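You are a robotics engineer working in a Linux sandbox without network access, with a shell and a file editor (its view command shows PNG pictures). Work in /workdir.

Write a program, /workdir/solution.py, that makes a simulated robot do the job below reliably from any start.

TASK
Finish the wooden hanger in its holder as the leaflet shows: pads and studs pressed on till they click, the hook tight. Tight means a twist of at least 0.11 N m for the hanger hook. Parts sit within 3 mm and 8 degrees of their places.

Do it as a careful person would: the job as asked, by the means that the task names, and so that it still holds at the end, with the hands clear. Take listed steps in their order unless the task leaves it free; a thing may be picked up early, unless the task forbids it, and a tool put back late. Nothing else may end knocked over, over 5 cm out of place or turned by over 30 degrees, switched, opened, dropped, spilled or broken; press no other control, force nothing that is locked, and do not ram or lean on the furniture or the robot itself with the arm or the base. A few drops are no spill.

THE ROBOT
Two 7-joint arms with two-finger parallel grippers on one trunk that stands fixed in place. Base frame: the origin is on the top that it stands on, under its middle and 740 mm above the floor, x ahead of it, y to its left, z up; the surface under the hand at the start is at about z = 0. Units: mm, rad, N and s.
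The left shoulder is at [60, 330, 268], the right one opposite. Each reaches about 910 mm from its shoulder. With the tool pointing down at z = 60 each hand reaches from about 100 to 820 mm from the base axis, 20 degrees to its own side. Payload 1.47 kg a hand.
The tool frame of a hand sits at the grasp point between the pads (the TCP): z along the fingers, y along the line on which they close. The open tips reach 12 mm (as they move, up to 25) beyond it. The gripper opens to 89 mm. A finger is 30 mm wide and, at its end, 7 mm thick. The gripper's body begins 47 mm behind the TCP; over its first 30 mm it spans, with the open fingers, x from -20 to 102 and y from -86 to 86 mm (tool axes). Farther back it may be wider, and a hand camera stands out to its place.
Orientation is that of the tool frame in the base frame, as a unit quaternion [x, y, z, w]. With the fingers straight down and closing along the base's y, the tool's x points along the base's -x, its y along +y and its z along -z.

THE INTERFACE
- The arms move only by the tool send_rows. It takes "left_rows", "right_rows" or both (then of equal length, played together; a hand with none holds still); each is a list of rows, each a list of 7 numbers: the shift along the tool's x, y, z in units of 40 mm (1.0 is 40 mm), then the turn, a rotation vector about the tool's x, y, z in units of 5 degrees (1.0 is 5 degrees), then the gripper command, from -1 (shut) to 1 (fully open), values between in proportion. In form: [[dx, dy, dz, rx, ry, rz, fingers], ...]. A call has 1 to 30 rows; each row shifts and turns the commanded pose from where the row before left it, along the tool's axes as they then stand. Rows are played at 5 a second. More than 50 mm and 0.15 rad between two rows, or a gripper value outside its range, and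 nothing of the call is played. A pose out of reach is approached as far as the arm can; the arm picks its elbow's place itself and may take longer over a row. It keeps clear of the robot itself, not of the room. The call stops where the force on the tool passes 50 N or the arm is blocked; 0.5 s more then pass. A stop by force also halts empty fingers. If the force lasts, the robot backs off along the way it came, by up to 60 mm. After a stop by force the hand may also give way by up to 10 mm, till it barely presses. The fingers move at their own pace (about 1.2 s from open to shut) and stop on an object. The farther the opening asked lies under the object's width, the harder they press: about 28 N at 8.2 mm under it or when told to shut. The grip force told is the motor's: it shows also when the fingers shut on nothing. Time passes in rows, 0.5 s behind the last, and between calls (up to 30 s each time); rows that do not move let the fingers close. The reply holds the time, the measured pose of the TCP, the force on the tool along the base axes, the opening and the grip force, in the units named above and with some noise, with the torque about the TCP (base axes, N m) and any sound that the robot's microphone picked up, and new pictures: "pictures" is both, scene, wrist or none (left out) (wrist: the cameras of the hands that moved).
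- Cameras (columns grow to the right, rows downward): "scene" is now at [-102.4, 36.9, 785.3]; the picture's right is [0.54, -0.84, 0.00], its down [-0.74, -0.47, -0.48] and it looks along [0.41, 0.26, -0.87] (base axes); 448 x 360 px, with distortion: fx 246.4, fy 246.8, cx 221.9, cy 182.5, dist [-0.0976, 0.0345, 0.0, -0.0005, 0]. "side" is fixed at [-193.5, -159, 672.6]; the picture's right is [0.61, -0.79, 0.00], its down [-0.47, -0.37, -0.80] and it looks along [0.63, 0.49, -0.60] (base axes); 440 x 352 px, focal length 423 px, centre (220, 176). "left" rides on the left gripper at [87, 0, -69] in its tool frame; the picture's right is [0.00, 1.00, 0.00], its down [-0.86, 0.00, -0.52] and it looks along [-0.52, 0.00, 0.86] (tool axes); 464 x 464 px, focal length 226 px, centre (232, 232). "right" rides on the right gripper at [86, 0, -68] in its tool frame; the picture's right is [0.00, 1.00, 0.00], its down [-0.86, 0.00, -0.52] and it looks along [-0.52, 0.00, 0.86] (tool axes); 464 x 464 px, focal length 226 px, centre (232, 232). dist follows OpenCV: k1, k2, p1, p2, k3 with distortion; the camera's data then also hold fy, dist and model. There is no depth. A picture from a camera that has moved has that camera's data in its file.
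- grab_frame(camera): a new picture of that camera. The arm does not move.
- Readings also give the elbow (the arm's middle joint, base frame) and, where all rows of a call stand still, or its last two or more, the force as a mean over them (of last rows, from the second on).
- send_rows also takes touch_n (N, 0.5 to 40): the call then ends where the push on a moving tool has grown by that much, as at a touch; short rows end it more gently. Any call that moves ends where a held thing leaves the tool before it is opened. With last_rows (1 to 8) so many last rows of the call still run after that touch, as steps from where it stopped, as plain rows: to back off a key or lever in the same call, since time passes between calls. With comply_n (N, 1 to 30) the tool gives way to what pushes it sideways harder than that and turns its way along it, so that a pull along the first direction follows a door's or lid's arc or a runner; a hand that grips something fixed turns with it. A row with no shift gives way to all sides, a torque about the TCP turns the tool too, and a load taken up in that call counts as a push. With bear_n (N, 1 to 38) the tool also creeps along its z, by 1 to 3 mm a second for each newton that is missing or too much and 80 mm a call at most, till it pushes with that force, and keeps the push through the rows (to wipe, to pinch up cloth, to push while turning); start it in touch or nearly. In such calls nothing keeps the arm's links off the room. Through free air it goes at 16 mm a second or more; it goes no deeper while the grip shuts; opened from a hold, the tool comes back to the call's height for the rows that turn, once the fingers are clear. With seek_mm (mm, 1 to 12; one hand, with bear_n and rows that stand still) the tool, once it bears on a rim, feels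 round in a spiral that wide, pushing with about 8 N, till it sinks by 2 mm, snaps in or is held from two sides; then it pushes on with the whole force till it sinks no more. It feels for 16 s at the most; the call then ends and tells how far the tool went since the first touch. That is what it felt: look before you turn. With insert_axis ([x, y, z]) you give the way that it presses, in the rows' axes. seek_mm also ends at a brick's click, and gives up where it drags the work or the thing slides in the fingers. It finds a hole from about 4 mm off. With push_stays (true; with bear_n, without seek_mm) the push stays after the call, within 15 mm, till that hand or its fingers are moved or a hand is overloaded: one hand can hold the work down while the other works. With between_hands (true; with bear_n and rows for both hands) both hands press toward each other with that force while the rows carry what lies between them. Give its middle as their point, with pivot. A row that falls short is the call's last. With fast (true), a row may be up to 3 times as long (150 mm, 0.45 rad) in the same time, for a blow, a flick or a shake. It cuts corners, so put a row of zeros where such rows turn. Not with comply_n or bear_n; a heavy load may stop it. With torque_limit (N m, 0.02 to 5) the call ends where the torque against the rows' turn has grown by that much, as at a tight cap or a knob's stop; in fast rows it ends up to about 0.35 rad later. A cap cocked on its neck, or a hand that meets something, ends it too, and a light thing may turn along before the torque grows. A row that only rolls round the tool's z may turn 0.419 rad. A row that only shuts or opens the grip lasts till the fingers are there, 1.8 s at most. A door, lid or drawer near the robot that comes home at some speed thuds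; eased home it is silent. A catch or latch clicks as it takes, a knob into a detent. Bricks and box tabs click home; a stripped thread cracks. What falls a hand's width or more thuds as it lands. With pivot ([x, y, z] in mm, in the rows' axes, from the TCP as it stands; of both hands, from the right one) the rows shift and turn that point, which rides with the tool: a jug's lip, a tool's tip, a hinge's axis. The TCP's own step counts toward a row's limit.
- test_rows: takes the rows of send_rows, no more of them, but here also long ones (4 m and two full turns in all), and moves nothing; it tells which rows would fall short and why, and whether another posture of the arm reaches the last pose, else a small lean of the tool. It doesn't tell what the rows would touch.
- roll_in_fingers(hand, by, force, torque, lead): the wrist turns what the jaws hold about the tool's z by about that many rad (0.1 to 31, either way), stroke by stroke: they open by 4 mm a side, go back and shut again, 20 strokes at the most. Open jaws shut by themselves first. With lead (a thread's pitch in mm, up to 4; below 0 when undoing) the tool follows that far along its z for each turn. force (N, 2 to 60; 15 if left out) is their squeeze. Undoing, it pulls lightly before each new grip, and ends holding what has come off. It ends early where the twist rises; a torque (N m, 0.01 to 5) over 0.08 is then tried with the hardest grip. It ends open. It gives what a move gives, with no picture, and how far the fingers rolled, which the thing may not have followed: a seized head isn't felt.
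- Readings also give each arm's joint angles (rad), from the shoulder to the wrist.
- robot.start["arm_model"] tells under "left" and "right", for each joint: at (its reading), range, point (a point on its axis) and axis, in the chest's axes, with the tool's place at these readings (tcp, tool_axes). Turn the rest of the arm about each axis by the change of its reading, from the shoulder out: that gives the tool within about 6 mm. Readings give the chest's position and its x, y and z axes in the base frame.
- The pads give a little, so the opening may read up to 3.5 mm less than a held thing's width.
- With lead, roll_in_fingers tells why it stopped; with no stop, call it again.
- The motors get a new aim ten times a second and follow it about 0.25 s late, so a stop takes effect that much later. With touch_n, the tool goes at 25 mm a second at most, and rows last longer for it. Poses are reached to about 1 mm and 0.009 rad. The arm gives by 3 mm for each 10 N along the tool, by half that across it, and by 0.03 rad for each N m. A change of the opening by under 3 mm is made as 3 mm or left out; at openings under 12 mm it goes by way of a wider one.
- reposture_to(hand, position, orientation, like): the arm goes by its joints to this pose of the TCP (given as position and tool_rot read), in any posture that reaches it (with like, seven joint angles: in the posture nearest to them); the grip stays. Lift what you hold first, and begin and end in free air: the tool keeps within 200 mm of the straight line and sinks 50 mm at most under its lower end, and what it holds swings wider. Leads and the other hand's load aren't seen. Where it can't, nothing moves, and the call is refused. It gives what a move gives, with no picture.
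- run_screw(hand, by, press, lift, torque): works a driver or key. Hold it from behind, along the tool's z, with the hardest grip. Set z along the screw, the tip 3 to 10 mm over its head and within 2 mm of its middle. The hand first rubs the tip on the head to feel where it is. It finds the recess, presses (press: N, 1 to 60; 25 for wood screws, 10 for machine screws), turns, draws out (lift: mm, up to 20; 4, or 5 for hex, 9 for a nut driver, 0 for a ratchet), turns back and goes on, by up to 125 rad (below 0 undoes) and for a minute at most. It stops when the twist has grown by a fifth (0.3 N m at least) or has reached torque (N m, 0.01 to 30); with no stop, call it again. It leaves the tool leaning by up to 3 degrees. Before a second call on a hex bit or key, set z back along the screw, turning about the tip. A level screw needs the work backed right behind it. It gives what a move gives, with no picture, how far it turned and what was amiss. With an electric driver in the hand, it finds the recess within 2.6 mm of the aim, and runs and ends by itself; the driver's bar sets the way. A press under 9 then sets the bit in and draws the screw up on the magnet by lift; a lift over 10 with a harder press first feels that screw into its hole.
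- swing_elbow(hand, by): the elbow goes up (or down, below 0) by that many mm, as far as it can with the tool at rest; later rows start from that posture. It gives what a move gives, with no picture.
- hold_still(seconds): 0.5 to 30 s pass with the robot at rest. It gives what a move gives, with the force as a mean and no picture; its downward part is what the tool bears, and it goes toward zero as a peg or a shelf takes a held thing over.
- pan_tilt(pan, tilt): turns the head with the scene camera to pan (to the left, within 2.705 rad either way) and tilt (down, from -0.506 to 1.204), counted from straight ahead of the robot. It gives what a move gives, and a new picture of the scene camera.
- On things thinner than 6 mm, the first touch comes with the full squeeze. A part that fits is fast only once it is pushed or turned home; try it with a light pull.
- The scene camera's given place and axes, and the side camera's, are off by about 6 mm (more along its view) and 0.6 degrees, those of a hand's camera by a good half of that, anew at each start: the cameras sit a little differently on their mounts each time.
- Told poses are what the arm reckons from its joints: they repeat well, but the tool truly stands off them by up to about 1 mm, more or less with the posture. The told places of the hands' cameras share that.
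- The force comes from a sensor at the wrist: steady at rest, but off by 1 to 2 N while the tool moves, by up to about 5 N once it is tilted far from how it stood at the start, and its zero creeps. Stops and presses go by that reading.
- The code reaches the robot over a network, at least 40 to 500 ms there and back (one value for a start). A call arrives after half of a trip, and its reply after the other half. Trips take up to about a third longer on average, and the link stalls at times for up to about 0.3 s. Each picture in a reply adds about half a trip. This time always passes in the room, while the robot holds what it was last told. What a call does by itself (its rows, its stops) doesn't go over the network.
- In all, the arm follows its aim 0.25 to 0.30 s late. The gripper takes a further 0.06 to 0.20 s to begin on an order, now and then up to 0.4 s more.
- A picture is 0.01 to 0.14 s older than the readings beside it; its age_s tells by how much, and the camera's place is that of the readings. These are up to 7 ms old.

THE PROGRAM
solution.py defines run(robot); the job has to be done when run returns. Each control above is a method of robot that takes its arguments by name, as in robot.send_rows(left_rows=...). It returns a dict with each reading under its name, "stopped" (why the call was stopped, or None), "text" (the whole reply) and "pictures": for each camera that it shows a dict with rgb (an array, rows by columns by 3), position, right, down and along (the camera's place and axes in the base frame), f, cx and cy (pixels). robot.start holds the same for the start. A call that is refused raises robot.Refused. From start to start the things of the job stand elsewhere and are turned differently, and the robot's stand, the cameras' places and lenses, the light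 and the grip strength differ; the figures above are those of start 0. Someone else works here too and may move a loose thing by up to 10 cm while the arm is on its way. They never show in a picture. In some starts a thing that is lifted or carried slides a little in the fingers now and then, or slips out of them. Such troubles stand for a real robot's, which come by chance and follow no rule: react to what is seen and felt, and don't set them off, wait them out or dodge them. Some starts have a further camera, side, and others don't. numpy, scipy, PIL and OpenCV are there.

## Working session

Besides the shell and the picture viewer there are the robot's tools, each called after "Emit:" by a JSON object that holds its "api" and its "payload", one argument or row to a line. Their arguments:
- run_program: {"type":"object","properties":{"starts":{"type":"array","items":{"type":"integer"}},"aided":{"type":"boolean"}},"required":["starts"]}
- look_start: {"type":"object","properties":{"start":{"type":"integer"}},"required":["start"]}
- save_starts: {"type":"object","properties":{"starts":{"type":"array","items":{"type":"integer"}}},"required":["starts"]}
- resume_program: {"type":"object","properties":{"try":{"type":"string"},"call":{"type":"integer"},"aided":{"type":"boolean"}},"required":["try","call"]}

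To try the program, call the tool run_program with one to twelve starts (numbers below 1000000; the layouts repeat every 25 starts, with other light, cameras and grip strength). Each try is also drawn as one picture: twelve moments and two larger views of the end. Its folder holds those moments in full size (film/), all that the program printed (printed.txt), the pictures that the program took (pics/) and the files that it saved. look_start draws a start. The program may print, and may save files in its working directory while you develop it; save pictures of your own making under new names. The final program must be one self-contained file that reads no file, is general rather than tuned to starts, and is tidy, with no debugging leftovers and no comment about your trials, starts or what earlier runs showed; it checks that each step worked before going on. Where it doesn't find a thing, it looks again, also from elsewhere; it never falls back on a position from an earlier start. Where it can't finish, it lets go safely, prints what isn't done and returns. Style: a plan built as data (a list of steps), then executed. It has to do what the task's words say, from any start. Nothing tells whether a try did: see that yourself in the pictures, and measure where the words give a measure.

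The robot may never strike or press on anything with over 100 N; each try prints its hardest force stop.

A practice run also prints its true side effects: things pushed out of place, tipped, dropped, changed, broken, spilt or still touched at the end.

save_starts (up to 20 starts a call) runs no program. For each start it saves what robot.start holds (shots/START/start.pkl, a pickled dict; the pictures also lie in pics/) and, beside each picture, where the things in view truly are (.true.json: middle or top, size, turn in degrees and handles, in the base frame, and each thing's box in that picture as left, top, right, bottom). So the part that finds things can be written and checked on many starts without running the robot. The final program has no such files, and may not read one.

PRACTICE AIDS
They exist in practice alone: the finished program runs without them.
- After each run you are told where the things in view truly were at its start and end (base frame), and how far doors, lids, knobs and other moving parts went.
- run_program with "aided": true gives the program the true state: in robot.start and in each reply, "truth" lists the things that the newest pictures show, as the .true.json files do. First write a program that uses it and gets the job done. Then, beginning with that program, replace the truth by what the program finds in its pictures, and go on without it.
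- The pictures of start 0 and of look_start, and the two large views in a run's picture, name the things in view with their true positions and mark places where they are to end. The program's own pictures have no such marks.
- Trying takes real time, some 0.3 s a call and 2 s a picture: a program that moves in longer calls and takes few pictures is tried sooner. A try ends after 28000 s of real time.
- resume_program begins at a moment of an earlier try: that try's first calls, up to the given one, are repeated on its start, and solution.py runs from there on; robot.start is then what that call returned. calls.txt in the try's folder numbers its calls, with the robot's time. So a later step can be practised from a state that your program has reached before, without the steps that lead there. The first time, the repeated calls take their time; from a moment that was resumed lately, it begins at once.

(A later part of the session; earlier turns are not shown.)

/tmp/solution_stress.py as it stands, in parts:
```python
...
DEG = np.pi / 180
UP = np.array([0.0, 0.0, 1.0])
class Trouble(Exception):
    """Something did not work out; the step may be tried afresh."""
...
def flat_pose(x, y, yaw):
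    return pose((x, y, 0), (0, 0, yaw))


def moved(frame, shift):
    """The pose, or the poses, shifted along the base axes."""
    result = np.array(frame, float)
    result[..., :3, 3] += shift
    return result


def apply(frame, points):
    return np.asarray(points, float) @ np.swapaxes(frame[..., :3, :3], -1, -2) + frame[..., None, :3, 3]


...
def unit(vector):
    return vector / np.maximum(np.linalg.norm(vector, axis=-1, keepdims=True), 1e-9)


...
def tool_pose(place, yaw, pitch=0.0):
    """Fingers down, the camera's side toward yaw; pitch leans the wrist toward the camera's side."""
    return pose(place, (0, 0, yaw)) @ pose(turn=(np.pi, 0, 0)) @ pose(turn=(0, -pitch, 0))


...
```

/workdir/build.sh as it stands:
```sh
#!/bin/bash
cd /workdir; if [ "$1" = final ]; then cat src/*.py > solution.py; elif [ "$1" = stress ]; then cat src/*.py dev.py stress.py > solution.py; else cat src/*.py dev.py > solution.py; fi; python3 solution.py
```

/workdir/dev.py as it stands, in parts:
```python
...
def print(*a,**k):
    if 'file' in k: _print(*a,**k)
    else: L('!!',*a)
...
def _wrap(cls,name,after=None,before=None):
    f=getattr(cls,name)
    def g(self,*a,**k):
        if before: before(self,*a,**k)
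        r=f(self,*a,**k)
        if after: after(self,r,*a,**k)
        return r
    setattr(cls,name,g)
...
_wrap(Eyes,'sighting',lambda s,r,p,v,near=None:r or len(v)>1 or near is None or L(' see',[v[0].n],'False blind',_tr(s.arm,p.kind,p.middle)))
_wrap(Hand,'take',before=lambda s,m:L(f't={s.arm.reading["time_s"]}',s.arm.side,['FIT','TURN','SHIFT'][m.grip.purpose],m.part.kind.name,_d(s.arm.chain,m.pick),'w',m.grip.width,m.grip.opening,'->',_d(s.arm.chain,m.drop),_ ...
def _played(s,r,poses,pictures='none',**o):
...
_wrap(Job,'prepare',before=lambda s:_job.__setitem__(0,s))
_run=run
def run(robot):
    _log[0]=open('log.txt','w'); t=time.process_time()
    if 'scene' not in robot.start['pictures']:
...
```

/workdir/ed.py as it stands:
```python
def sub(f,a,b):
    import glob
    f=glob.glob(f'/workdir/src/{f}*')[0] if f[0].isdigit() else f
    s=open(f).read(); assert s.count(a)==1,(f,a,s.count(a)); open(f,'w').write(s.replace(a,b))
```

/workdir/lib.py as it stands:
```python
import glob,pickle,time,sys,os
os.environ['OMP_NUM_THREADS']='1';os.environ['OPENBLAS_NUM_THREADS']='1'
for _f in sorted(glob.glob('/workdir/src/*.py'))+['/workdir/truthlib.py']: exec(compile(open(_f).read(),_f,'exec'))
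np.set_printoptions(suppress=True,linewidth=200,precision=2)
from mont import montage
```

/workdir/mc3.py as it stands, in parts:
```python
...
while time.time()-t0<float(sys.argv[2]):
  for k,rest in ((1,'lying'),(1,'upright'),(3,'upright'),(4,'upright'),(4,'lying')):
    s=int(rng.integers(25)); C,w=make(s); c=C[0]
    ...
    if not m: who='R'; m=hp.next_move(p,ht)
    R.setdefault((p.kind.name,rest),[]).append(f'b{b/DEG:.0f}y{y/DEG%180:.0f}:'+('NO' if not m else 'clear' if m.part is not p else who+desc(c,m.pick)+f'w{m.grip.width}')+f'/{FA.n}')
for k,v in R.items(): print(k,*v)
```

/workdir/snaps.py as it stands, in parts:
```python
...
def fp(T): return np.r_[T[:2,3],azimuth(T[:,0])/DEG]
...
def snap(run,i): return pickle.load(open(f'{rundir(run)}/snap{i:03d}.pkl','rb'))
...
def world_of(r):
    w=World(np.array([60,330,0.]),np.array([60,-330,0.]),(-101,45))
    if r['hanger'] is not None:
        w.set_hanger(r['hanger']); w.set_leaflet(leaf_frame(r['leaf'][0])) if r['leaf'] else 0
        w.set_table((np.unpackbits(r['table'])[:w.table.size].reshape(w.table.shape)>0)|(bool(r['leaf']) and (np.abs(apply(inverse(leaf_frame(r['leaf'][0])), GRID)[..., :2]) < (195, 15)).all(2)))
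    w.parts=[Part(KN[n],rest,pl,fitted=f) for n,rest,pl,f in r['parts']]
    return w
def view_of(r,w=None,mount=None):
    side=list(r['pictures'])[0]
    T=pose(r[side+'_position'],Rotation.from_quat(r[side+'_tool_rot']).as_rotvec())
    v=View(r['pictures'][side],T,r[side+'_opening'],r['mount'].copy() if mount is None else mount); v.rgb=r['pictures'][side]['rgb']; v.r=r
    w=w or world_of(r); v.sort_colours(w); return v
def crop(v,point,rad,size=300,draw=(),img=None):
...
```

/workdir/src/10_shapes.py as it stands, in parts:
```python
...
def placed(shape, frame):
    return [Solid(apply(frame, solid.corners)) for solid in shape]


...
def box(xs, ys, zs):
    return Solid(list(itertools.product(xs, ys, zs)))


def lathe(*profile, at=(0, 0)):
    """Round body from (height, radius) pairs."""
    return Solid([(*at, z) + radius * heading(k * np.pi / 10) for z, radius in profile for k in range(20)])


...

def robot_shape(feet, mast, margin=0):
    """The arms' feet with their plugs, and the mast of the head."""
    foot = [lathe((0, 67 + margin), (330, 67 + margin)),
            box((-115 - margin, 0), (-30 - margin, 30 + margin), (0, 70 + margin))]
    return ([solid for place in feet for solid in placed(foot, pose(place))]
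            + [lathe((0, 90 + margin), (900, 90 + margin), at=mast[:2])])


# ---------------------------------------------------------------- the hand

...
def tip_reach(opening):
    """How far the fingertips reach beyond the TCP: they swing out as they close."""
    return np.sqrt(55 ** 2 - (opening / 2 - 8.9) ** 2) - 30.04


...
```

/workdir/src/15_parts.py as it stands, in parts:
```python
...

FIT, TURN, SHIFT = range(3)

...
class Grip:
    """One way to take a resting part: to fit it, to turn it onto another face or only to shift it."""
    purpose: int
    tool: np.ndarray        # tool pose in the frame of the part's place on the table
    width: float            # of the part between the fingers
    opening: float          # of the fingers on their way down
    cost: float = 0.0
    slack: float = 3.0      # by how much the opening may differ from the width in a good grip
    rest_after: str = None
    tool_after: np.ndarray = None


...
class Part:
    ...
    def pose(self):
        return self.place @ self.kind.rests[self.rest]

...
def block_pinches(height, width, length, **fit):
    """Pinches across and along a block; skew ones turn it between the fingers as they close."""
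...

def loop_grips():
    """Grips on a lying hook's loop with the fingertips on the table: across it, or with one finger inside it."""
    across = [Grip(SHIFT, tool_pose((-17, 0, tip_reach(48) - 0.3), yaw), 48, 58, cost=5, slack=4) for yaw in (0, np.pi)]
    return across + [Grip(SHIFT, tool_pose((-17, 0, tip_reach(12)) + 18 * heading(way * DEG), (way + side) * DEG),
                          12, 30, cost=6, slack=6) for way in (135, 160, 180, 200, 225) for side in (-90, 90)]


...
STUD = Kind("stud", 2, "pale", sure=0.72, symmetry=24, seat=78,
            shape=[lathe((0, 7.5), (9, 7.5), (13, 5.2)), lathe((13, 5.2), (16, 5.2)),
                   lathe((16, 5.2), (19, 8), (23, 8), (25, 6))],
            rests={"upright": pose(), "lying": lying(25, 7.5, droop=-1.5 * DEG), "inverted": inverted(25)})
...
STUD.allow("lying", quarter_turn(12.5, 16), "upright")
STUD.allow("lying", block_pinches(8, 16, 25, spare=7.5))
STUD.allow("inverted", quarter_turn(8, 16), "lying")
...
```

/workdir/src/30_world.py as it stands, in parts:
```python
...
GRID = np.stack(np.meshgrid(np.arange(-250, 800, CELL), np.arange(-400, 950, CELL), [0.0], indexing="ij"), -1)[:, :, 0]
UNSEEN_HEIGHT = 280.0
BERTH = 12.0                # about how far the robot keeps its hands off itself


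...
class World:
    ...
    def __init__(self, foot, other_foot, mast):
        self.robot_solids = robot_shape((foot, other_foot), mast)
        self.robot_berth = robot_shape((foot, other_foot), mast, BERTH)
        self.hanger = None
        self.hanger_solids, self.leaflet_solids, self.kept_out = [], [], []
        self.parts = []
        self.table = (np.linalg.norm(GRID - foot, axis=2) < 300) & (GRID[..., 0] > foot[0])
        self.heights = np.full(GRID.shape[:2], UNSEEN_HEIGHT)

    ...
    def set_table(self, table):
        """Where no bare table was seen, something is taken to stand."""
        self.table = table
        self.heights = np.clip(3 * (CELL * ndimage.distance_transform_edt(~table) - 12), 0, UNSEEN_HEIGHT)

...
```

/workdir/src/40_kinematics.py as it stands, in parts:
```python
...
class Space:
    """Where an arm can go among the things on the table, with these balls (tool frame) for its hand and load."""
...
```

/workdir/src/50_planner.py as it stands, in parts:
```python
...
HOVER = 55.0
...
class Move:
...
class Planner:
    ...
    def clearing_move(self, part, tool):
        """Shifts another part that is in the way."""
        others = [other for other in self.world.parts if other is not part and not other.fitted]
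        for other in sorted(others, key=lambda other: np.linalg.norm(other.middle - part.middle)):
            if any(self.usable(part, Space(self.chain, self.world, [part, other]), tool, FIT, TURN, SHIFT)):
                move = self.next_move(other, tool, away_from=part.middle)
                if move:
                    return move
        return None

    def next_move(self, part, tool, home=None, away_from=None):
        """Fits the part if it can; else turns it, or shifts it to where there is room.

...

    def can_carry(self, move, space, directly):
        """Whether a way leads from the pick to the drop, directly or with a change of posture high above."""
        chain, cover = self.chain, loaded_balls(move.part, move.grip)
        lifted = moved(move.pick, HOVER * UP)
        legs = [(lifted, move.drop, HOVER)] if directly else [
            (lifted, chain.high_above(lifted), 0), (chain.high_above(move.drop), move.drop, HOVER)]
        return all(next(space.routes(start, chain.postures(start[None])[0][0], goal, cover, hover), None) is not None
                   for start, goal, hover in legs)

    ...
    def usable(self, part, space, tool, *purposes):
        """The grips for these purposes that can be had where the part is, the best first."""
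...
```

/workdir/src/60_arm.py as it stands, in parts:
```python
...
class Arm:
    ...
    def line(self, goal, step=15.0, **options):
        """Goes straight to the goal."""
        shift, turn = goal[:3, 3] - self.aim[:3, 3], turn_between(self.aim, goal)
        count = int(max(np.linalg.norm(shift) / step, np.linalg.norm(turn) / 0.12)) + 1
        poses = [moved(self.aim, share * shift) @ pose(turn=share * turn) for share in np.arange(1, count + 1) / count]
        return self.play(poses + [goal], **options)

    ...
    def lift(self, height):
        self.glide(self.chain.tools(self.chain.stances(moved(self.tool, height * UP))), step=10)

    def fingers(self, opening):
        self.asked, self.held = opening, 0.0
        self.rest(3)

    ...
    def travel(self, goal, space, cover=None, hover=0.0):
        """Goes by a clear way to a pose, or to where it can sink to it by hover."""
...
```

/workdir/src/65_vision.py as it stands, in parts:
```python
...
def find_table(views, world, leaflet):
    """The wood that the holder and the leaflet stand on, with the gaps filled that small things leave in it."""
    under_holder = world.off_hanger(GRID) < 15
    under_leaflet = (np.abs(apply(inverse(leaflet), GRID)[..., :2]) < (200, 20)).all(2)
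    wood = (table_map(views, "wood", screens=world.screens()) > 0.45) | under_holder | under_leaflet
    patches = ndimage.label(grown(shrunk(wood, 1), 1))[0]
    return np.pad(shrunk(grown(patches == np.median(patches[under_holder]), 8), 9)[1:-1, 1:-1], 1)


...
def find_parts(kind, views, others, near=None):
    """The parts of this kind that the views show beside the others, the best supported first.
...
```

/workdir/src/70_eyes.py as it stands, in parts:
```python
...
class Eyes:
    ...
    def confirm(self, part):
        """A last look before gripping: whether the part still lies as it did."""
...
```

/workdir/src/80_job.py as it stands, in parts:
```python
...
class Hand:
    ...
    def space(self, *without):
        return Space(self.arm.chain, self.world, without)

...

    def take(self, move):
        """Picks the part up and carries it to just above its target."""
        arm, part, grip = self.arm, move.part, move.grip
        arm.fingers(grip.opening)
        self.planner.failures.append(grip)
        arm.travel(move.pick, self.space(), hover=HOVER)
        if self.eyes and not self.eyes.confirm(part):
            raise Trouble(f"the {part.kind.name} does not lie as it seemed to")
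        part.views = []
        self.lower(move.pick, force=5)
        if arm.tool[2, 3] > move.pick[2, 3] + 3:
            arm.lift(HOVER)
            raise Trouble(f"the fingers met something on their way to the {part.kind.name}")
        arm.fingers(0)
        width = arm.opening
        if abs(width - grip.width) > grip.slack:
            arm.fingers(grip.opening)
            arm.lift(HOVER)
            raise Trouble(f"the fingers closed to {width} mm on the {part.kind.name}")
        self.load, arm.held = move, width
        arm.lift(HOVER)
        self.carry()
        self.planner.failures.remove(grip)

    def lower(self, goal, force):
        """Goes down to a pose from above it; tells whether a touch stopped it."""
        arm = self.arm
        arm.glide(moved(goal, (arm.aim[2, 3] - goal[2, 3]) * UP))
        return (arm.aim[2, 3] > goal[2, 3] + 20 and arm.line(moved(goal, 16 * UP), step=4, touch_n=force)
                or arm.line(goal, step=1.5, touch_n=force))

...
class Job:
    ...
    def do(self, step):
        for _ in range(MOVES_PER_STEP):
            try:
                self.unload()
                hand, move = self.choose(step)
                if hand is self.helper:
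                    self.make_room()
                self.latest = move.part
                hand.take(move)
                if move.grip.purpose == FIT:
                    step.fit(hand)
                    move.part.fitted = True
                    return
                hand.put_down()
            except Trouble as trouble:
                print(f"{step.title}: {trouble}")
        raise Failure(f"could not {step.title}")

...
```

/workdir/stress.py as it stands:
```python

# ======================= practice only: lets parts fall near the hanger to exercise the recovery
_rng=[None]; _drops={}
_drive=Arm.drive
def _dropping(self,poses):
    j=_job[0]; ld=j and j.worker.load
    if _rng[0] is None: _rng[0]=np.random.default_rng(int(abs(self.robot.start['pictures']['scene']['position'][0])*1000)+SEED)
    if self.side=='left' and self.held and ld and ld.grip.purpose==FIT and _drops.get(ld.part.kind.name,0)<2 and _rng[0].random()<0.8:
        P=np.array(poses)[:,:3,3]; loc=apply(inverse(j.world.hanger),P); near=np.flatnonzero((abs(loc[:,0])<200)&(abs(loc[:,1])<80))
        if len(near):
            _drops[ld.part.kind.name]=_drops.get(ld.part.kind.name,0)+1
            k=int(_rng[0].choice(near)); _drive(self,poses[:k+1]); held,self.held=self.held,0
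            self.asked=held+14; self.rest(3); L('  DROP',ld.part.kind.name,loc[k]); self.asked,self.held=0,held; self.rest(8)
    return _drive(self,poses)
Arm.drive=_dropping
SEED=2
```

```bash
cd /workdir && python3 sm.py 041; head -50 runs/041*/log.txt | cut -c1-200
```

```text
84: <95 93 85 91 82 85> x x x x x !stud_is_not_where_it_was|Sst|Tst|Fst c23 <94 93 85 82 84> veto left veto left veto left veto left|Sst ? !fingers_closed_to_0.0_mm_on_ x x x x !stud_is_not_where_it_was <95 94 85 82 65> x x x x !stud_is_not_where_it_was <94 93 84 85 72> x x x x !stud_is_not_where_it_was <95 94 85 83 70> x x x x !stud_is_not_where_it_was <95 94 84 84 69> x x x ? x x x x rp x rp x !stud_is_not_where_it_was rp <94 93 85 83 66> x x x x !stud_is_not_where_it_was <95 94 86 81 67> x x x x !stud_is_not_where_it_was <94 93 84 83 64> x x x x !stud_is_not_where_it_was <95 94 85 83 70> x x x ? x x x x ? rp x rp x !stud_is_not_where_it_was rp <95 94 84 84 68> x x x ? x x x x rp x rp x !stud_is_not_where_it_was rp <94 93 84 84 62> x x x x !stud_is_not_where_it_was <95 94 86 83 65> x x x ? x x x x rp x x !stud_is_not_where_it_was rp <94 93 84 83 66> x x x x !stud_is_not_where_it_was <95 94 85 83 67> x x x x x x x rp x rp x !stud_is_not_where_it_was rp <95 94 84 84 67> x x x ? x x x x x !stud_is_not_where_it_was <94 93 84 84 68> x x x x !stud_is_not_where_it_was <95 94 86 81 66> x x x ? x x ? x x !stud_is_not_where_it_was <94 93 85 85 74> x x x x !stud_is_not_where_it_was <95 94 85 83 70> x x x x x ? x x !stud_is_not_where_it_was <95 94 84 84 69> x x x ? x x x x ? rp x rp x !stud_is_not_where_it_was rp <94 93 84 83 65> x x x x !stud_is_not_where_it_was <95 94 86 81 66> x x x ? x x ? x x !stud_is_not_where_it_was <94 93 84 84 72> x x x x !stud_is_not_where_it_was !d_not_press_on_the_right_stu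 !s_on_the_right_stud;_press_o cpu 1644
parts [0, 1, 2, 3, 4, 5, 6, 7, 8, 9, 10] pad upright [228. 329.   7.] 0.95; pad upright [150. 297.  94.] 0.93; size ring upright [252. 452.  -2.] 0.85; stud lying [235. 177. -73.] 0.91; stud lying [11
hanger [350.1 407.6 -86.8] [([350.0, 407.0, 75.0], -87.0)] mount [-0.6  0.6 -5.3] [-0.31, 0.06, 0.15]
 see [11] False blind ([111.0, 385.0, 8.0], -116.0, 87)
 see [13] False blind ([111.0, 385.0, 8.0], -116.0, 87)
 see [14] False blind ([111.0, 385.0, 8.0], -116.0, 87)
 see [14] False stud lying [110.4 387.1 -16.8] 0.82  ([111.0, 385.0, 8.0], -116.0, 87)
 see [15] False stud lying [110.4 387.1 -16.8] 0.82  ([111.0, 385.0, 8.0], -116.0, 87)
!! press on the left stud: the stud is not where it was
 see [16, 17] True stud lying [235.6 176.6 -73.2] 0.92  ([236.0, 177.0, 8.0], -74.0, 89)
t=336.0 left SHIFT stud r237b-42z28y-31p8 w 16 34 -> r298b-43z28y73p8 [275. 125.  30.]
 see [16, 17, 18] True stud lying [235.5 176.9 -72.7] 0.92  ([236.0, 177.0, 8.0], -74.0, 89)
 see [19, 20] True stud lying [276.3 123.7  31.5] 0.84  ([277.0, 124.0, 8.0], -51.0, 87)
t=380.1 left TURN stud r295b-47z27y79p-60 w 16 38 -> r277b-45z32y75p29 [240. 125.  30.]
 see [19, 20, 21] True stud lying [276.6 123.8  30.6] 0.87  ([277.0, 124.0, 8.0], -51.0, 87)
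 see [22, 23] True stud upright [239.6 125.3  -1.9] 0.82  ([241.0, 126.0, 13.0], 9.0, 0)
t=423.2 left FIT stud r272b-49z30y17p-0 w 16 36 -> r321b27z108y66p-0 [346.4 474.5 123.2]
 see [22, 23, 24] True stud upright [240.1 125.5   4.1] 0.86  ([241.0, 126.0, 13.0], 9.0, 0)
  held 25 [346.2 473.9 162.9] 15.5 ([346.0, 475.0, 146.0], 134.0, 0)
    touc2.5 [0.7 0.4 1.2] F [-0.2  0.   0.3] o 15.5   
    top 1.8
    touc26.4 [345.8 474.3 127.5] F [-2.1 -0.5 23.8] o 0.0 snap  
parts [26, 27, 28, 29, 30, 31, 32] pad upright [227. 329.   7.] 0.94; pad upright [149. 296.  94.] 0.93; size ring upright [252. 452.  -2.] 0.85; stud lying [111. 387. -19.] 0.82; hook lying right [16
 see [33, 34] True stud lying [110.4 386.7 161.2] 0.79  ([111.0, 385.0, 8.0], -116.0, 87)
  veto left r93b48z85y0p30 47
  veto left r95b51z85y9p27 46
  veto left r93b48z85y0p38 47
  veto left r96b48z85y0p27 47
t=579.3 left SHIFT stud r97b51z30y9p27 w 28 46 -> r257b-23z30y26p27 [275. 230. 105.]
 see [33, 34, 35] True stud lying [110.4 386.7 161.2] 0.79 ? ([111.0, 385.0, 8.0], -116.0, 87)
    [123.5 406.4  30.6] F [-0.5 -0.2  0.6] o 0.0   the held thing  
!! press on the right stud: the fingers closed to 0.0 mm on the stud
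 see [36] False blind ([101.0, 389.0, 8.0], -119.0, 87)
 see [37] False blind ([101.0, 389.0, 8.0], -119.0, 87)
 see [37] False stud lying [110.4 386.7 161.2] 0.79 ? ([101.0, 389.0, 8.0], -119.0, 87)
 see [38] False stud lying [110.4 386.7 161.2] 0.79 ? ([101.0, 389.0, 8.0], -119.0, 87)
!! press on the right stud: the stud is not where it was
parts [39, 40, 41, 42, 43, 44, 45] pad upright [227. 329.   7.] 0.95; pad upright [149. 296.  95.] 0.94; size ring upright [252. 452.   4.] 0.85; hook lying right [163. 549. -40.] 0.82; stud lying [10
 see [46] False blind ([101.0, 389.0, 8.0], -119.0, 87)
 see [47] False blind ([101.0, 389.0, 8.0], -119.0, 87)
 see [47] False stud lying [100.4 390.7 -20.8] 0.65 ? ([101.0, 389.0, 8.0], -119.0, 87)
 see [48] False stud lying [100.4 390.7 -20.8] 0.65 ? ([101.0, 389.0, 8.0], -119.0, 87)
!! press on the right stud: the stud is not where it was
parts [49, 50, 51, 52, 53, 54, 55] pad upright [228. 329.   7.] 0.94; pad upright [149. 296.  94.] 0.93; size ring upright [252. 451.  -1.] 0.84; hook lying right [164. 549. -40.] 0.85; stud lying [10
 see [56] False blind ([101.0, 389.0, 8.0], -119.0, 87)
 see [57] False blind ([101.0, 389.0, 8.0], -119.0, 87)
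 see [57] False stud lying [103.7 390.8 -31.6] 0.72  ([101.0, 389.0, 8.0], -119.0, 87)
 see [58] False stud lying [103.7 390.8 -31.6] 0.72  ([101.0, 389.0, 8.0], -119.0, 87)
!! press on the right stud: the stud is not where it was
parts [59, 60, 61, 62, 63, 64, 65] pad upright [227. 329.   7.] 0.95; pad upright [149. 296.  95.] 0.94; size ring lying [252. 452. 104.] 0.85; hook lying right [163. 549. -40.] 0.83; stud lying [101.
 see [66] False blind ([101.0, 389.0, 8.0], -119.0, 87)
```

```bash
cd /workdir && cat > t3.py <<'EOF'
from snaps import *
from PIL import Image
rows=[[],[]]
for i,c in ((11,(111,385,8.)),(13,(111,385,8.)),(35,(111,385,8.)),(36,(101,389,8.)),(37,(101,389,8.)),(46,(101,389,8.)),(47,(101,389,8.))):
    r=snap('041',i); w=world_of(r); v=view_of(r,w); c=np.array(c)
    rows[0].append(crop(v,c,70,200,[([lathe((0,63),(10,63))],pose((60,330,0))),([lathe((0,48),(150,48))],pose((60,330,0)))])); rows[1].append(crop(v,c,70,200,img=np.where(v.plain,v.scores['pale'],-.25).astype('f4')))
Image.fromarray(np.vstack([np.hstack(x) for x in rows])).save('v/a.png')
EOF
python3 t3.py
```

```text
(no output)
```

View /workdir/v/a.png

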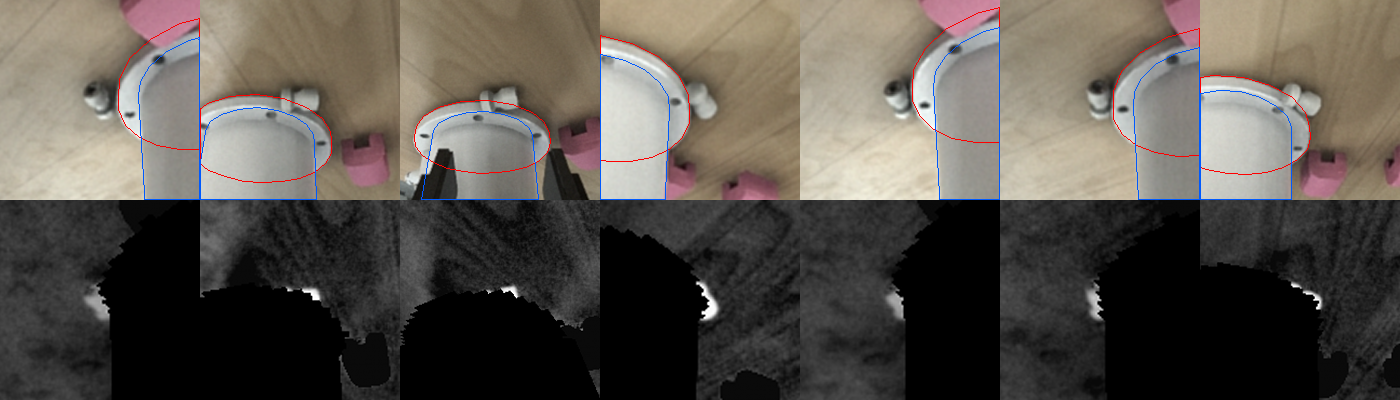

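```bash
cd /workdir && cat > tidy4.py <<'EOF'
from ed import sub
sub('10','''

def robot_shape(feet, mast, margin=0):
    """The arms' feet with their plugs, and the mast of the head."""
    foot = [lathe((0, 67 + margin), (330, 67 + margin)),
            box((-115 - margin, 0), (-30 - margin, 30 + margin), (0, 70 + margin))]
    return ([solid for place in feet for solid in placed(foot, pose(place))]
            + [lathe((0, 90 + margin), (900, 90 + margin), at=mast[:2])])
''','''
# An arm's foot with its plugs, the mast of the head, and about the room round them that the robot keeps its hands out of.
FOOT = [lathe((0, 64), (9, 64)), lathe((0, 52), (330, 67)), box((-115, 0), (-30, 30), (0, 70))]
MAST = [lathe((0, 90), (900, 90))]
BERTH = 12.0
FOOT_BERTH = [lathe((0, 67 + BERTH), (330, 67 + BERTH)), box((-115 - BERTH, 0), (-30 - BERTH, 30 + BERTH), (0, 70 + BERTH))]
MAST_BERTH = [lathe((0, 90 + BERTH), (900, 90 + BERTH))]
'''.replace('''# An arm's foot with its plugs, the mast of the head, and about the room round them that the robot keeps its hands out of.''','''# An arm's foot with its plugs, the head's mast, and roughly the room round them that the robot keeps its hands out of.''').replace('''(330, 67 + BERTH)), box''','''(330, 67 + BERTH)),
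              box'''))
sub('30','''BERTH = 12.0                # about how far the robot keeps its hands off itself
''','')
sub('30','''        self.robot_solids = robot_shape((foot, other_foot), mast)
        self.robot_berth = robot_shape((foot, other_foot), mast, BERTH)
''','''        places = pose(foot), pose(other_foot), flat_pose(*mast[:2], 0)
        self.robot_solids = sum(map(placed, (FOOT, FOOT, MAST), places), [])
        self.robot_berth = sum(map(placed, (FOOT_BERTH, FOOT_BERTH, MAST_BERTH), places), [])
        self.foot = foot
''')
sub('65','''    """The wood that the holder and the leaflet stand on, with the gaps filled that small things leave in it."""
''','''    """The wood that the holder, the leaflet and the arm stand on, with the gaps filled that small things leave."""
    under_arm = np.linalg.norm(GRID - world.foot, axis=2) < 75
''')
sub('65','''| under_holder | under_leaflet''','''| under_arm | under_holder | under_leaflet''')
sub('15','FIT, TURN, SHIFT = range(3)','FIT, TURN, SHIFT, ROLL = range(4)')
sub('15','''to fit it, to turn it onto another face or only to shift it."""''','''to fit it, to turn it onto another face, or only to shift or roll it."""''')
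sub('15','''def loop_grips():''','''def rolls(radius):
    """Ways to lay the shut fingertips on a lying round part, so that they reach a few mm past where they touch it."""
    return [Grip(ROLL, tool_pose(radius * UP, (side + skew) * DEG, pitch * DEG)
                 @ pose((15 - past, 0, -radius - tip_reach(0))), 0, 0, cost=12 / past + abs(skew) / 15)
            for pitch in (27, 30) for past in (1, 2, 3, 4, 6, 9, 12) for side in (-90, 90) for skew in range(-50, 51, 5)]


def loop_grips():''')
sub('15','''block_pinches(8, 16, 25, spare=7.5)''','''block_pinches(8, 16, 25, spare=4) + rolls(7.7)''')
sub('50','''    def can_carry(self''','''    def rolling_move(self, part, tool):
        """For a part that the fingers cannot get round."""
        grips = self.usable(part, Space(self.chain, self.world, [part]), tool, ROLL)
        return next((Move(part, grip, part.place) for grip in grips), None)

    def can_carry(self''')
sub('80','''    def take(self, move):
        """Picks the part up and carries it to just above its target."""
        arm, part, grip = self.arm, move.part, move.grip
        arm.fingers(grip.opening)
        self.planner.failures.append(grip)
        arm.travel(move.pick, self.space(), hover=HOVER)
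        if self.eyes and not self.eyes.confirm(part):
            raise Trouble(f"the {part.kind.name} does not lie as it seemed to")
        part.views = []
        self.lower''','''    def approach(self, move):
        """Goes to just above the part and makes sure that it is still there."""
        self.arm.fingers(move.grip.opening)
        self.planner.failures.append(move.grip)
        self.arm.travel(move.pick, self.space(), hover=HOVER)
        if self.eyes and not self.eyes.confirm(move.part):
            raise Trouble(f"the {move.part.kind.name} does not lie as it seemed to")
        move.part.views = []

    def roll(self, move):
        """Draws the fingertips lightly over the part, down to the table, so that it rolls a little after them."""
        arm = self.arm
        self.approach(move)
        if self.lower(moved(move.pick, -2.5 * UP), force=2.5):
            start = moved(arm.tool, -1.5 * UP)
            way = start[:3, 0] + unit(start[:3, 0] * (1, 1, 0))
            height = max(apply(start, [(15, 0, tip_reach(0))])[0, 2], 0)
            arm.line(start)
            arm.line(moved(start, way * (height + 1) / -way[2]), step=1.2)
        arm.lift(HOVER)

    def take(self, move):
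        """Picks the part up and carries it to just above its target."""
        arm, part, grip = self.arm, move.part, move.grip
        self.approach(move)
        self.lower''')
sub('80','''            if move:
                return helper, move
''','''            if move:
                return helper, move
            move = worker.planner.rolling_move(part, worker.arm.aim)
            if move:
                return worker, move
''')
sub('80','''                hand.take(move)
''','''                if move.grip.purpose == ROLL:
                    hand.roll(move)
                    continue
                hand.take(move)
''')
sub('dev.py',"_wrap(Hand,'take',","_wrap(Hand,'approach',")
sub('dev.py',"['FIT','TURN','SHIFT']","['FIT','TURN','SHIFT','OLL']")
sub('mc3.py',"    R.setdefault","    if not m: who='roll'; m=pl.rolling_move(p,tool); who+=f'{m.grip.cost:.1f}' if m else ''\n    R.setdefault")
sub('mc3.py',"((1,'lying'),(1,'upright'),(3,'upright'),(4,'upright'),(4,'lying'))","((1,'lying'),)")
sub('snaps.py',"    w.parts=[","    w.set_table(w.table|(np.linalg.norm(GRID-w.foot,axis=2)<95)&(GRID[...,0]>0))\n    w.parts=[")
EOF
python3 tidy4.py; ./build.sh; awk 'length>120 {print FILENAME":"FNR":"$0}' src/*.py; python3 mc3.py 1 100; cat > t.py <<'EOF'
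from snaps import *
for i,c in ((11,(111,385,8.)),(13,(111,385,8.)),(14,(111,385,8.)),(35,(111,385,8.)),(36,(101,389,8.)),(37,(101,389,8.)),(46,(101,389,8.)),(47,(101,389,8.)),(56,(101,389,8.)),(57,(101,389,8.))):
    r=snap('041',i); w=world_of(r); v=view_of(r,w); c=np.array(c)
    print(i,[(p.rest,fp(p.place).round(1).tolist(),round(float(p.support),2)) for p in find_parts(STUD,[v],[p for p in w.parts if np.linalg.norm(p.middle-c)>25],c)])
EOF
python3 t.py
```

```text
src/15_parts.py:160:            for pitch in (27, 30) for past in (1, 2, 3, 4, 6, 9, 12) for side in (-90, 90) for skew in range(-50, 51, 5)]
('stud', 'lying') b63y52:roll1.0r91y-31p30w0/2 b63y112:roll1.3r94y17p30w0/2 b46y147:r93y1p30w27/2 b7y10:roll5.3r96y-34p30w0/10 b5y119:roll3.0r99y22p30w0/26 b40y109:roll2.0r96y15p30w0/4 b-51y145:r93y-1p30w27/2 b-42y94:roll2.7r94y-4p30w0/7 b-31y175:Rr95y-4p23w16/2 b67y166:roll3.3r92y37p30w0/2 b6y100:roll6.0r99y7p30w0/69 b-48y169:Rr95y-9p23w16/2 b-54y44:r92y-0p30w29/2 b39y41:roll2.0r95y-31p30w0/16 b-64y10:Rr91y-1p23w21/2 b-6y22:roll4.0r97y-29p30w0/22 b49y33:r93y-0p30w27/2 b-34y122:Rr91y-1p27w30/3
11 [('lying', [106.9, 386.7, 153.5], 0.73)]
13 [('lying', [110.9, 385.4, -16.4], 0.72)]
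14 [('lying', [109.8, 385.8, 163.0], 0.69)]
35 [('lying', [110.5, 385.7, -14.9], 0.69)]
36 [('lying', [101.3, 389.1, -22.5], 0.82)]
37 [('lying', [98.8, 390.2, 150.1], 0.71)]
46 [('lying', [99.9, 390.0, 153.9], 0.76)]
47 [('lying', [101.2, 389.9, -22.5], 0.76)]
56 [('lying', [100.9, 389.8, -24.7], 0.82)]
57 [('lying', [97.6, 391.2, 148.2], 0.69)]
```

```bash
cd /workdir && python3 - <<'EOF'
from ed import sub
sub('15',"(1, 2, 3, 4, 6, 9, 12) for side in (-90, 90) for skew in range(-50, 51, 5)]","(1, 2, 3, 4, 6, 9, 12)\n            for side in (-90, 90) for skew in range(-48, 49, 8)]")
sub('dev.py',"_run=run\n","_run=run\nMOVES_PER_STEP=12\n")
EOF
./build.sh; grep -n "t=579" -A3 runs/041*/log.txt | cut -c1-100; awk '$2>590 && $2<612' runs/041*/calls.txt | tr '\n' ';'
```

```text
28:t=579.3 left SHIFT stud r97b51z30y9p27 w 28 46 -> r257b-23z30y26p27 [275. 230. 105.]
29- see [33, 34, 35] True stud lying [110.4 386.7 161.2] 0.79 ? ([111.0, 385.0, 8.0], -116.0, 87)
30-    [123.5 406.4  30.6] F [-0.5 -0.2  0.6] o 0.0   the held thing  
31-!! press on the right stud: the fingers closed to 0.0 mm on the stud
325 590.6 s send_rows;326 593.6 s send_rows;327 595.5 s send_rows;328 597.5 s send_rows;329 599.5 s send_rows;330 599.8 s test_rows;331 603.0 s send_rows;332 604.1 s swing_elbow;333 605.0 s send_rows;334 605.5 s test_rows;
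```

Emit:
{"api": "resume_program", "payload": {
  "try": "036_start84",
  "call": 85,
  "aided": true
}}

```text
start 84: the program ran to its end; ended at 716 s after 1088 calls; force stops 0; side effects: none; picture: runs/042_start84/film.png
truly, at the start (base frame, mm): size ring middle [252.0, 451.0, 8.0], turned 138.0 degrees; shoulder pad middle [227.0, 328.0, 15.0], turned 7.0 degrees; strap stud middle [201.0, 398.0, 8.0], turned -20.0 degrees; shoulder pad middle [149.0, 295.0, 15.0], turned -86.0 degrees; strap stud middle [236.0, 177.0, 8.0], turned -74.0 degrees; hanger hook middle [163.0, 548.0, 7.0], turned -129.0 degrees; hanger leaflet middle [518.0, 424.0, 133.0], turned -88.0 degrees; small wooden hanger middle [350.0, 407.0, 75.0], turned -87.0 degrees; folded orange t-shirt middle [384.0, -463.0, 30.0], turned -85.0 degrees; folded white t-shirt middle [391.0, -469.0, 10.0], turned -88.0 degrees; small blue t-shirt middle [391.0, -120.0, 24.0], its own corners (two of the hem, then the upper outer ends) [[373.0, -99.0, 2.0], [328.0, -57.0, 3.0], [349.0, -47.0, 4.0], [450.0, -161.0, 1.0]], the middle of its top edge [391.0, 0.0, 2.0], 26% lying open
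truly, at the end (base frame, mm): size ring middle [252.0, 451.0, 8.0], turned 138.0 degrees; shoulder pad middle [227.0, 328.0, 15.0], turned 7.0 degrees; strap stud middle [111.0, 385.0, 8.0], turned -116.0 degrees; shoulder pad middle [149.0, 295.0, 15.0], turned -86.0 degrees; strap stud middle [451.0, 55.0, 8.0], turned -143.0 degrees; folded orange t-shirt middle [384.0, -463.0, 30.0], turned -85.0 degrees; folded white t-shirt middle [391.0, -469.0, 10.0], turned -88.0 degrees; cedar block middle [193.0, -689.0, 9.0], turned -95.0 degrees; small blue t-shirt middle [391.0, -120.0, 24.0], its own corners (two of the hem, then the upper outer ends) [[373.0, -99.0, 2.0], [328.0, -57.0, 3.0], [349.0, -47.0, 4.0], [450.0, -161.0, 1.0]], the middle of its top edge [391.0, 0.0, 2.0], 26% lying open
```

```bash
cd /workdir && python3 sm.py 042 | sed 's/ veto left/v/g'; grep -v veto runs/042*/log.txt | head -40 | cut -c1-200
```

```text
84: <95 94 85 91 88 85> ?vvvvvvvvvvvvvvvvvvvvvvvvvvvvvvvvvvvvvvvvvvvvvvvvvvvvvvvvvv|Ost short left short left short left short left short left short left short left short left rp short left short left short left short left short left short left short left short left !lear_way_for_the_armvvvvvvvvvvvvvvvvvvvvvvvvvvvvvvvvvvvvvvvvvvvvvvvvvvvvvvvv|Ost short left short left short left short left short left short left short left short left rp short left short left short left short left short left short left short left short left !lear_way_for_the_armvvvvvvvvvvvvvvvvvvvvvvvvvvvvvvvvvvvvvvvvvvvvvvvvvvvvvv|Ost short left short left short left short left short left short left short left short left rp short left short left short left short left short left short left short left short left !lear_way_for_the_armvvvvvvvvvvvvvvvvvvvvvvvvvvvvvvvvvvvvvvvvvvvvvvvvvvvvvvvvvvvvvvv|Ost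 short left short left short left short left short left short left short left short left rp short left short left short left short left short left short left short left short left !lear_way_for_the_armvvvvvvvvvvvvvvvvvvvvvvvvvvvvvvvvvvvvvvvvvvvvvvvvvvvvvvvvv|Ost short left short left short left short left short left short left short left short left rp short left short left short left short left short left short left short left short left !lear_way_for_the_armvvvvvvvvvvvvvvvvvvvvvvvvvvvvvvvvvvvvvvvvvvvvvvvvvvvvvv|Sst|Sst|Sst|Sst|Sst|Sst|Sst !d_not_press_on_the_left_stud !s_on_the_left_stud;_press_on cpu 178
parts [0, 1, 2, 3, 4, 5, 6, 7, 8, 9, 10] pad upright [228. 329.   7.] 0.95; pad upright [149. 296.  94.] 0.94; size ring upright [252. 451.  -3.] 0.85; stud lying [235. 177. -73.] 0.91; stud lying [11
hanger [350.2 407.6 -86.8] [([350.0, 407.0, 75.0], -87.0)] mount [-0.8  0.3 -5.4] [-0.36, 0.08, 0.18]
 see [11, 12] True stud lying [110.2 386.  161.4] 0.85 ? ([111.0, 385.0, 8.0], -116.0, 87)
 see [11, 12, 13] True stud lying [110.3 386.  -18.5] 0.88  ([111.0, 385.0, 8.0], -116.0, 87)
t=314.3 left OLL stud r101b54z29y17p30 w 0 0 -> r101b54z29y17p30 [110.3 386.  -18.5]
  short left r101b54z29y17p30 of 5 5: the arm would meet the robot's body; short by 56.0 mm and 0.0 rad; another posture of t goal r101b54z29y17p30
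  short left r101b54z29y17p30 of 15 15: the arm would meet the robot's body; short by 55.0 mm and 0.0 rad; another posture of  goal r101b54z29y17p30
  short left r101b54z29y17p30 of 18 18: the arm would meet the robot's body; short by 54.0 mm and 0.0 rad; another posture of  goal r101b54z29y17p30
  short left r101b54z29y17p30 of 18 18: the arm would meet the robot's body; short by 54.0 mm and 0.0 rad; another posture of  goal r101b54z29y17p30
  short left r101b46z84y17p30 of 9 6: the arm would meet the robot's body; short by 7.0 mm and 0.0 rad; another posture of th goal r101b54z29y17p30
  short left r101b54z84y17p30 of 9 8: the arm would meet the robot's body; short by 10.0 mm and 0.105 rad; another posture of goal r101b54z29y17p30
  short left r101b54z97y17p30 of 7 5: the arm would meet the robot's body; short by 7.0 mm and 0.0 rad; another posture of th goal r101b54z29y17p30
  short left r101b54z97y17p30 of 17 15: the arm would meet the robot's body; short by 7.0 mm and 0.0 rad; another posture of t goal r101b54z29y17p30
  reposture left None r300b54z400y17p-0
  short left r101b54z84y17p30 of 18 17: the arm would meet the robot's body; short by 4.0 mm and 0.0 rad; another posture of t goal r101b54z29y17p30
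  short left r101b54z29y17p30 of 19 19: the arm would meet the robot's body; short by 49.0 mm and 0.0 rad; another posture of  goal r101b54z29y17p30
  short left r101b54z29y17p30 of 23 23: the arm would meet the robot's body; short by 51.0 mm and 0.0 rad; another posture of  goal r101b54z29y17p30
  short left r101b54z29y17p30 of 25 25: the arm would meet the robot's body; short by 44.0 mm and 0.0 rad; another posture of  goal r101b54z29y17p30
  short left r101b46z84y17p30 of 22 19: the arm would meet the robot's body; short by 7.0 mm and 0.017 rad; another posture of goal r101b54z29y17p30
  short left r101b59z84y17p30 of 22 20: the arm would meet the robot's body; short by 4.0 mm and 0.035 rad; another posture of goal r101b54z29y17p30
  short left r101b54z97y17p30 of 19 17: the arm would meet the robot's body; short by 8.0 mm and 0.0 rad; another posture of t goal r101b54z29y17p30
  short left r101b54z97y17p30 of 21 19: the arm would meet the robot's body; short by 7.0 mm and 0.0 rad; another posture of t goal r101b54z29y17p30
!! press on the left stud: no clear way for the arm
 see [11, 12, 13] True stud lying [110.3 386.  -18.5] 0.88  ([111.0, 385.0, 8.0], -116.0, 87)
t=328.7 left OLL stud r102b52z29y11p30 w 0 0 -> r102b52z29y11p30 [110.3 386.  -18.5]
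  short left r102b52z29y11p30 of 18 18: the arm would meet the robot's body; short by 44.0 mm and 0.0 rad; another posture of  goal r102b52z29y11p30
  short left r102b52z29y11p30 of 19 19: the arm would meet the robot's body; short by 50.0 mm and 0.0 rad; another posture of  goal r102b52z29y11p30
  short left r102b52z29y11p30 of 23 23: the arm would meet the robot's body; short by 47.0 mm and 0.0 rad; another posture of  goal r102b52z29y11p30
  short left r102b52z29y11p30 of 25 25: the arm would meet the robot's body; short by 48.0 mm and 0.0 rad; another posture of  goal r102b52z29y11p30
  short left r102b44z84y11p30 of 22 19: the arm would meet the robot's body; short by 6.0 mm and 0.0 rad; another posture of t goal r102b52z29y11p30
  short left r102b52z84y11p30 of 22 21: the arm would meet the robot's body; short by 5.0 mm and 0.052 rad; another posture of goal r102b52z29y11p30
  short left r102b52z97y11p30 of 19 17: the arm would meet the robot's body; short by 7.0 mm and 0.0 rad; another posture of t goal r102b52z29y11p30
  short left r102b52z97y11p30 of 21 19: the arm would meet the robot's body; short by 7.0 mm and 0.0 rad; another posture of t goal r102b52z29y11p30
  reposture left None r300b52z400y11p0
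  short left r102b52z29y11p30 of 18 18: the arm would meet the robot's body; short by 58.0 mm and 0.0 rad; another posture of  goal r102b52z29y11p30
  short left r102b52z29y11p30 of 19 19: the arm would meet the robot's body; short by 53.0 mm and 0.0 rad; another posture of  goal r102b52z29y11p30
  short left r102b52z29y11p30 of 24 24: the arm would meet the robot's body; short by 47.0 mm and 0.0 rad; another posture of  goal r102b52z29y11p30
  short left r102b52z29y11p30 of 25 25: the arm would meet the robot's body; short by 47.0 mm and 0.0 rad; another posture of  goal r102b52z29y11p30
  short left r102b44z84y11p30 of 22 19: the arm would meet the robot's body; short by 7.0 mm and 0.017 rad; another posture of goal r102b52z29y11p30
  short left r102b52z84y11p30 of 22 21: the arm would meet the robot's body; short by 9.0 mm and 0.087 rad; another posture of goal r102b52z29y11p30
```

```bash
cd /workdir && grep -v -E "veto|short" runs/042*/log.txt | tail -28 | cut -c1-160; grep veto runs/042*/log.txt | head -58 | awk '{printf "%s/%s ",$3,$4}'
```

```text
t=391.1 left OLL stud r103b46z28y-6p30 w 0 0 -> r103b46z28y-6p30 [110.3 386.  -18.5]
  reposture left None r300b46z400y-6p0
!! press on the left stud: no clear way for the arm
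 see [11, 12, 13] True stud lying [110.3 386.  -18.5] 0.88  ([111.0, 385.0, 8.0], -116.0, 87)
 see [14, 15] True stud lying [234.9 177.2 -71.7] 0.87  ([236.0, 177.0, 8.0], -74.0, 89)
t=440.0 left SHIFT stud r236b-42z28y-30p8 w 16 34 -> r251b-44z28y-31p8 [240. 160. -75.]
 see [14, 15, 16] True stud lying [235.2 177.3 -72. ] 0.9  ([236.0, 177.0, 8.0], -74.0, 89)
 see [17, 18] True stud lying [237.9 158.3 -74.6] 0.91  ([238.0, 158.0, 8.0], -156.0, 87)
t=479.1 left SHIFT stud r250b-43z28y-121p-8 w 25 43 -> r303b-52z28y-128p-8 [240.  90. -90.]
 see [17, 18, 19] True stud lying [237.7 158.  -74.2] 0.93  ([238.0, 158.0, 8.0], -156.0, 87)
 see [20, 21] True stud lying [240.   90.1 -89.6] 0.9  ([241.0, 90.0, 8.0], -173.0, 87)
t=517.5 left SHIFT stud r300b-53z26y-36p-0 w 16 34 -> r347b-44z26y-31p-0 [310.  90. -75.]
 see [20, 21, 22] True stud lying [240.2  90.1 -89.6] 0.92  ([241.0, 90.0, 8.0], -173.0, 87)
 see [23, 24] True stud lying [311.3  90.1 -75.2] 0.92  ([312.0, 91.0, 8.0], -157.0, 87)
t=555.4 left SHIFT stud r347b-44z26y-121p-0 w 25 43 -> r380b-33z26y-117p0 [380. 125. -60.]
 see [23, 24, 25] True stud lying [311.   90.1 -75.1] 0.93  ([312.0, 91.0, 8.0], -157.0, 87)
 see [26, 27] True stud lying [379.5 124.8 -59.5] 0.88  ([380.0, 125.0, 8.0], -143.0, 87)
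t=594.2 left SHIFT stud r380b-33z26y-27p-0 w 16 34 -> r347b-23z26y-22p-0 [380. 195. -45.]
 see [26, 27, 28] True stud lying [379.4 125.1 -59.7] 0.9  ([380.0, 125.0, 8.0], -143.0, 87)
 see [29, 30] True stud lying [381.1 195.5 -45.4] 0.9  ([381.0, 195.0, 8.0], -127.0, 87)
t=632.4 left SHIFT stud r348b-23z26y-113p-0 w 25 43 -> r441b-28z26y-107p0 [450. 125. -45.]
 see [29, 30, 31] True stud lying [381.  195.2 -45.6] 0.92  ([381.0, 195.0, 8.0], -127.0, 87)
 see [32, 33] True stud lying [448.6 124.8 -45.5] 0.89  ([449.0, 126.0, 8.0], -128.0, 87)
t=670.4 left SHIFT stud r439b-28z26y-18p-0 w 16 34 -> r477b-35z26y-25p-0 [450.  55. -60.]
 see [32, 33, 34] True stud lying [448.5 125.1 -45. ] 0.91  ([449.0, 126.0, 8.0], -128.0, 87)
!! Stopped: could not press on the left stud
!! Not done: press on the left stud; press on the right stud; press on the left pad; press on the right pad; slip the size ring over the post; screw the hook ti
cpu 178
r95b53z87y18p30/0 r97b54z86y18p30/0 r96b51z87y12p30/0 r94b55z87y25p30/0 r94b51z88y12p27/0 r96b53z87y18p27/0 r98b52z86y12p30/0 r96b50z87y6p30/0 r97b52z87y12p27/0 r96b55z86y24p30/0 r95b50z88y6p27/0 r92b56z32y31p30/0 r99b54z85y18p30/0 r98b54z86y18p27/0 r99b50z86y6p30/0 r96b48z87y-0p30/0 r97b50z87y6p27/0 r94b48z34y-0p30/0 r95b48z33y-0p27/0 r95b57z86y30p30/0 r100b52z85y12p30/0 r99b52z86y12p27/0 r98b56z85y24p30/0 r99b48z86y-0p30/0 r98b48z87y-0p27/0 r96b46z87y-7p30/0 r95b46z33y-7p27/0 r93b59z86y37p30/0 r100b54z84y17p30/0 r99b54z86y18p27/0 r100b50z85y6p30/0 r99b50z86y6p27/0 r96b58z85y30p30/0 r99b46z86y-6p30/0 r97b46z87y-7p27/0 r96b44z32y-13p30/0 r94b45z33y-13p27/0 r101b52z84y11p30/0 r100b52z86y12p27/0 r99b56z84y23p30/0 r101b48z85y-0p30/0 r99b48z86y-0p27/0 r94b60z85y36p30/0 r98b44z86y-13p30/0 r97b44z87y-13p27/0 r95b43z32y-19p30/0 r101b50z84y6p30/0 r100b50z86y6p27/0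 r100b46z85y-6p30/0 r97b58z84y30p30/0 r99b46z86y-6p27/0 r97b42z86y-19p30/0 r101b48z84y-0p30/0 r100b48z86y-0p27/0 r100b44z85y-12p30/0 r95b60z84y36p30/0 r99b44z86y-13p27/0 r96b42z87y-19p27/0 
```

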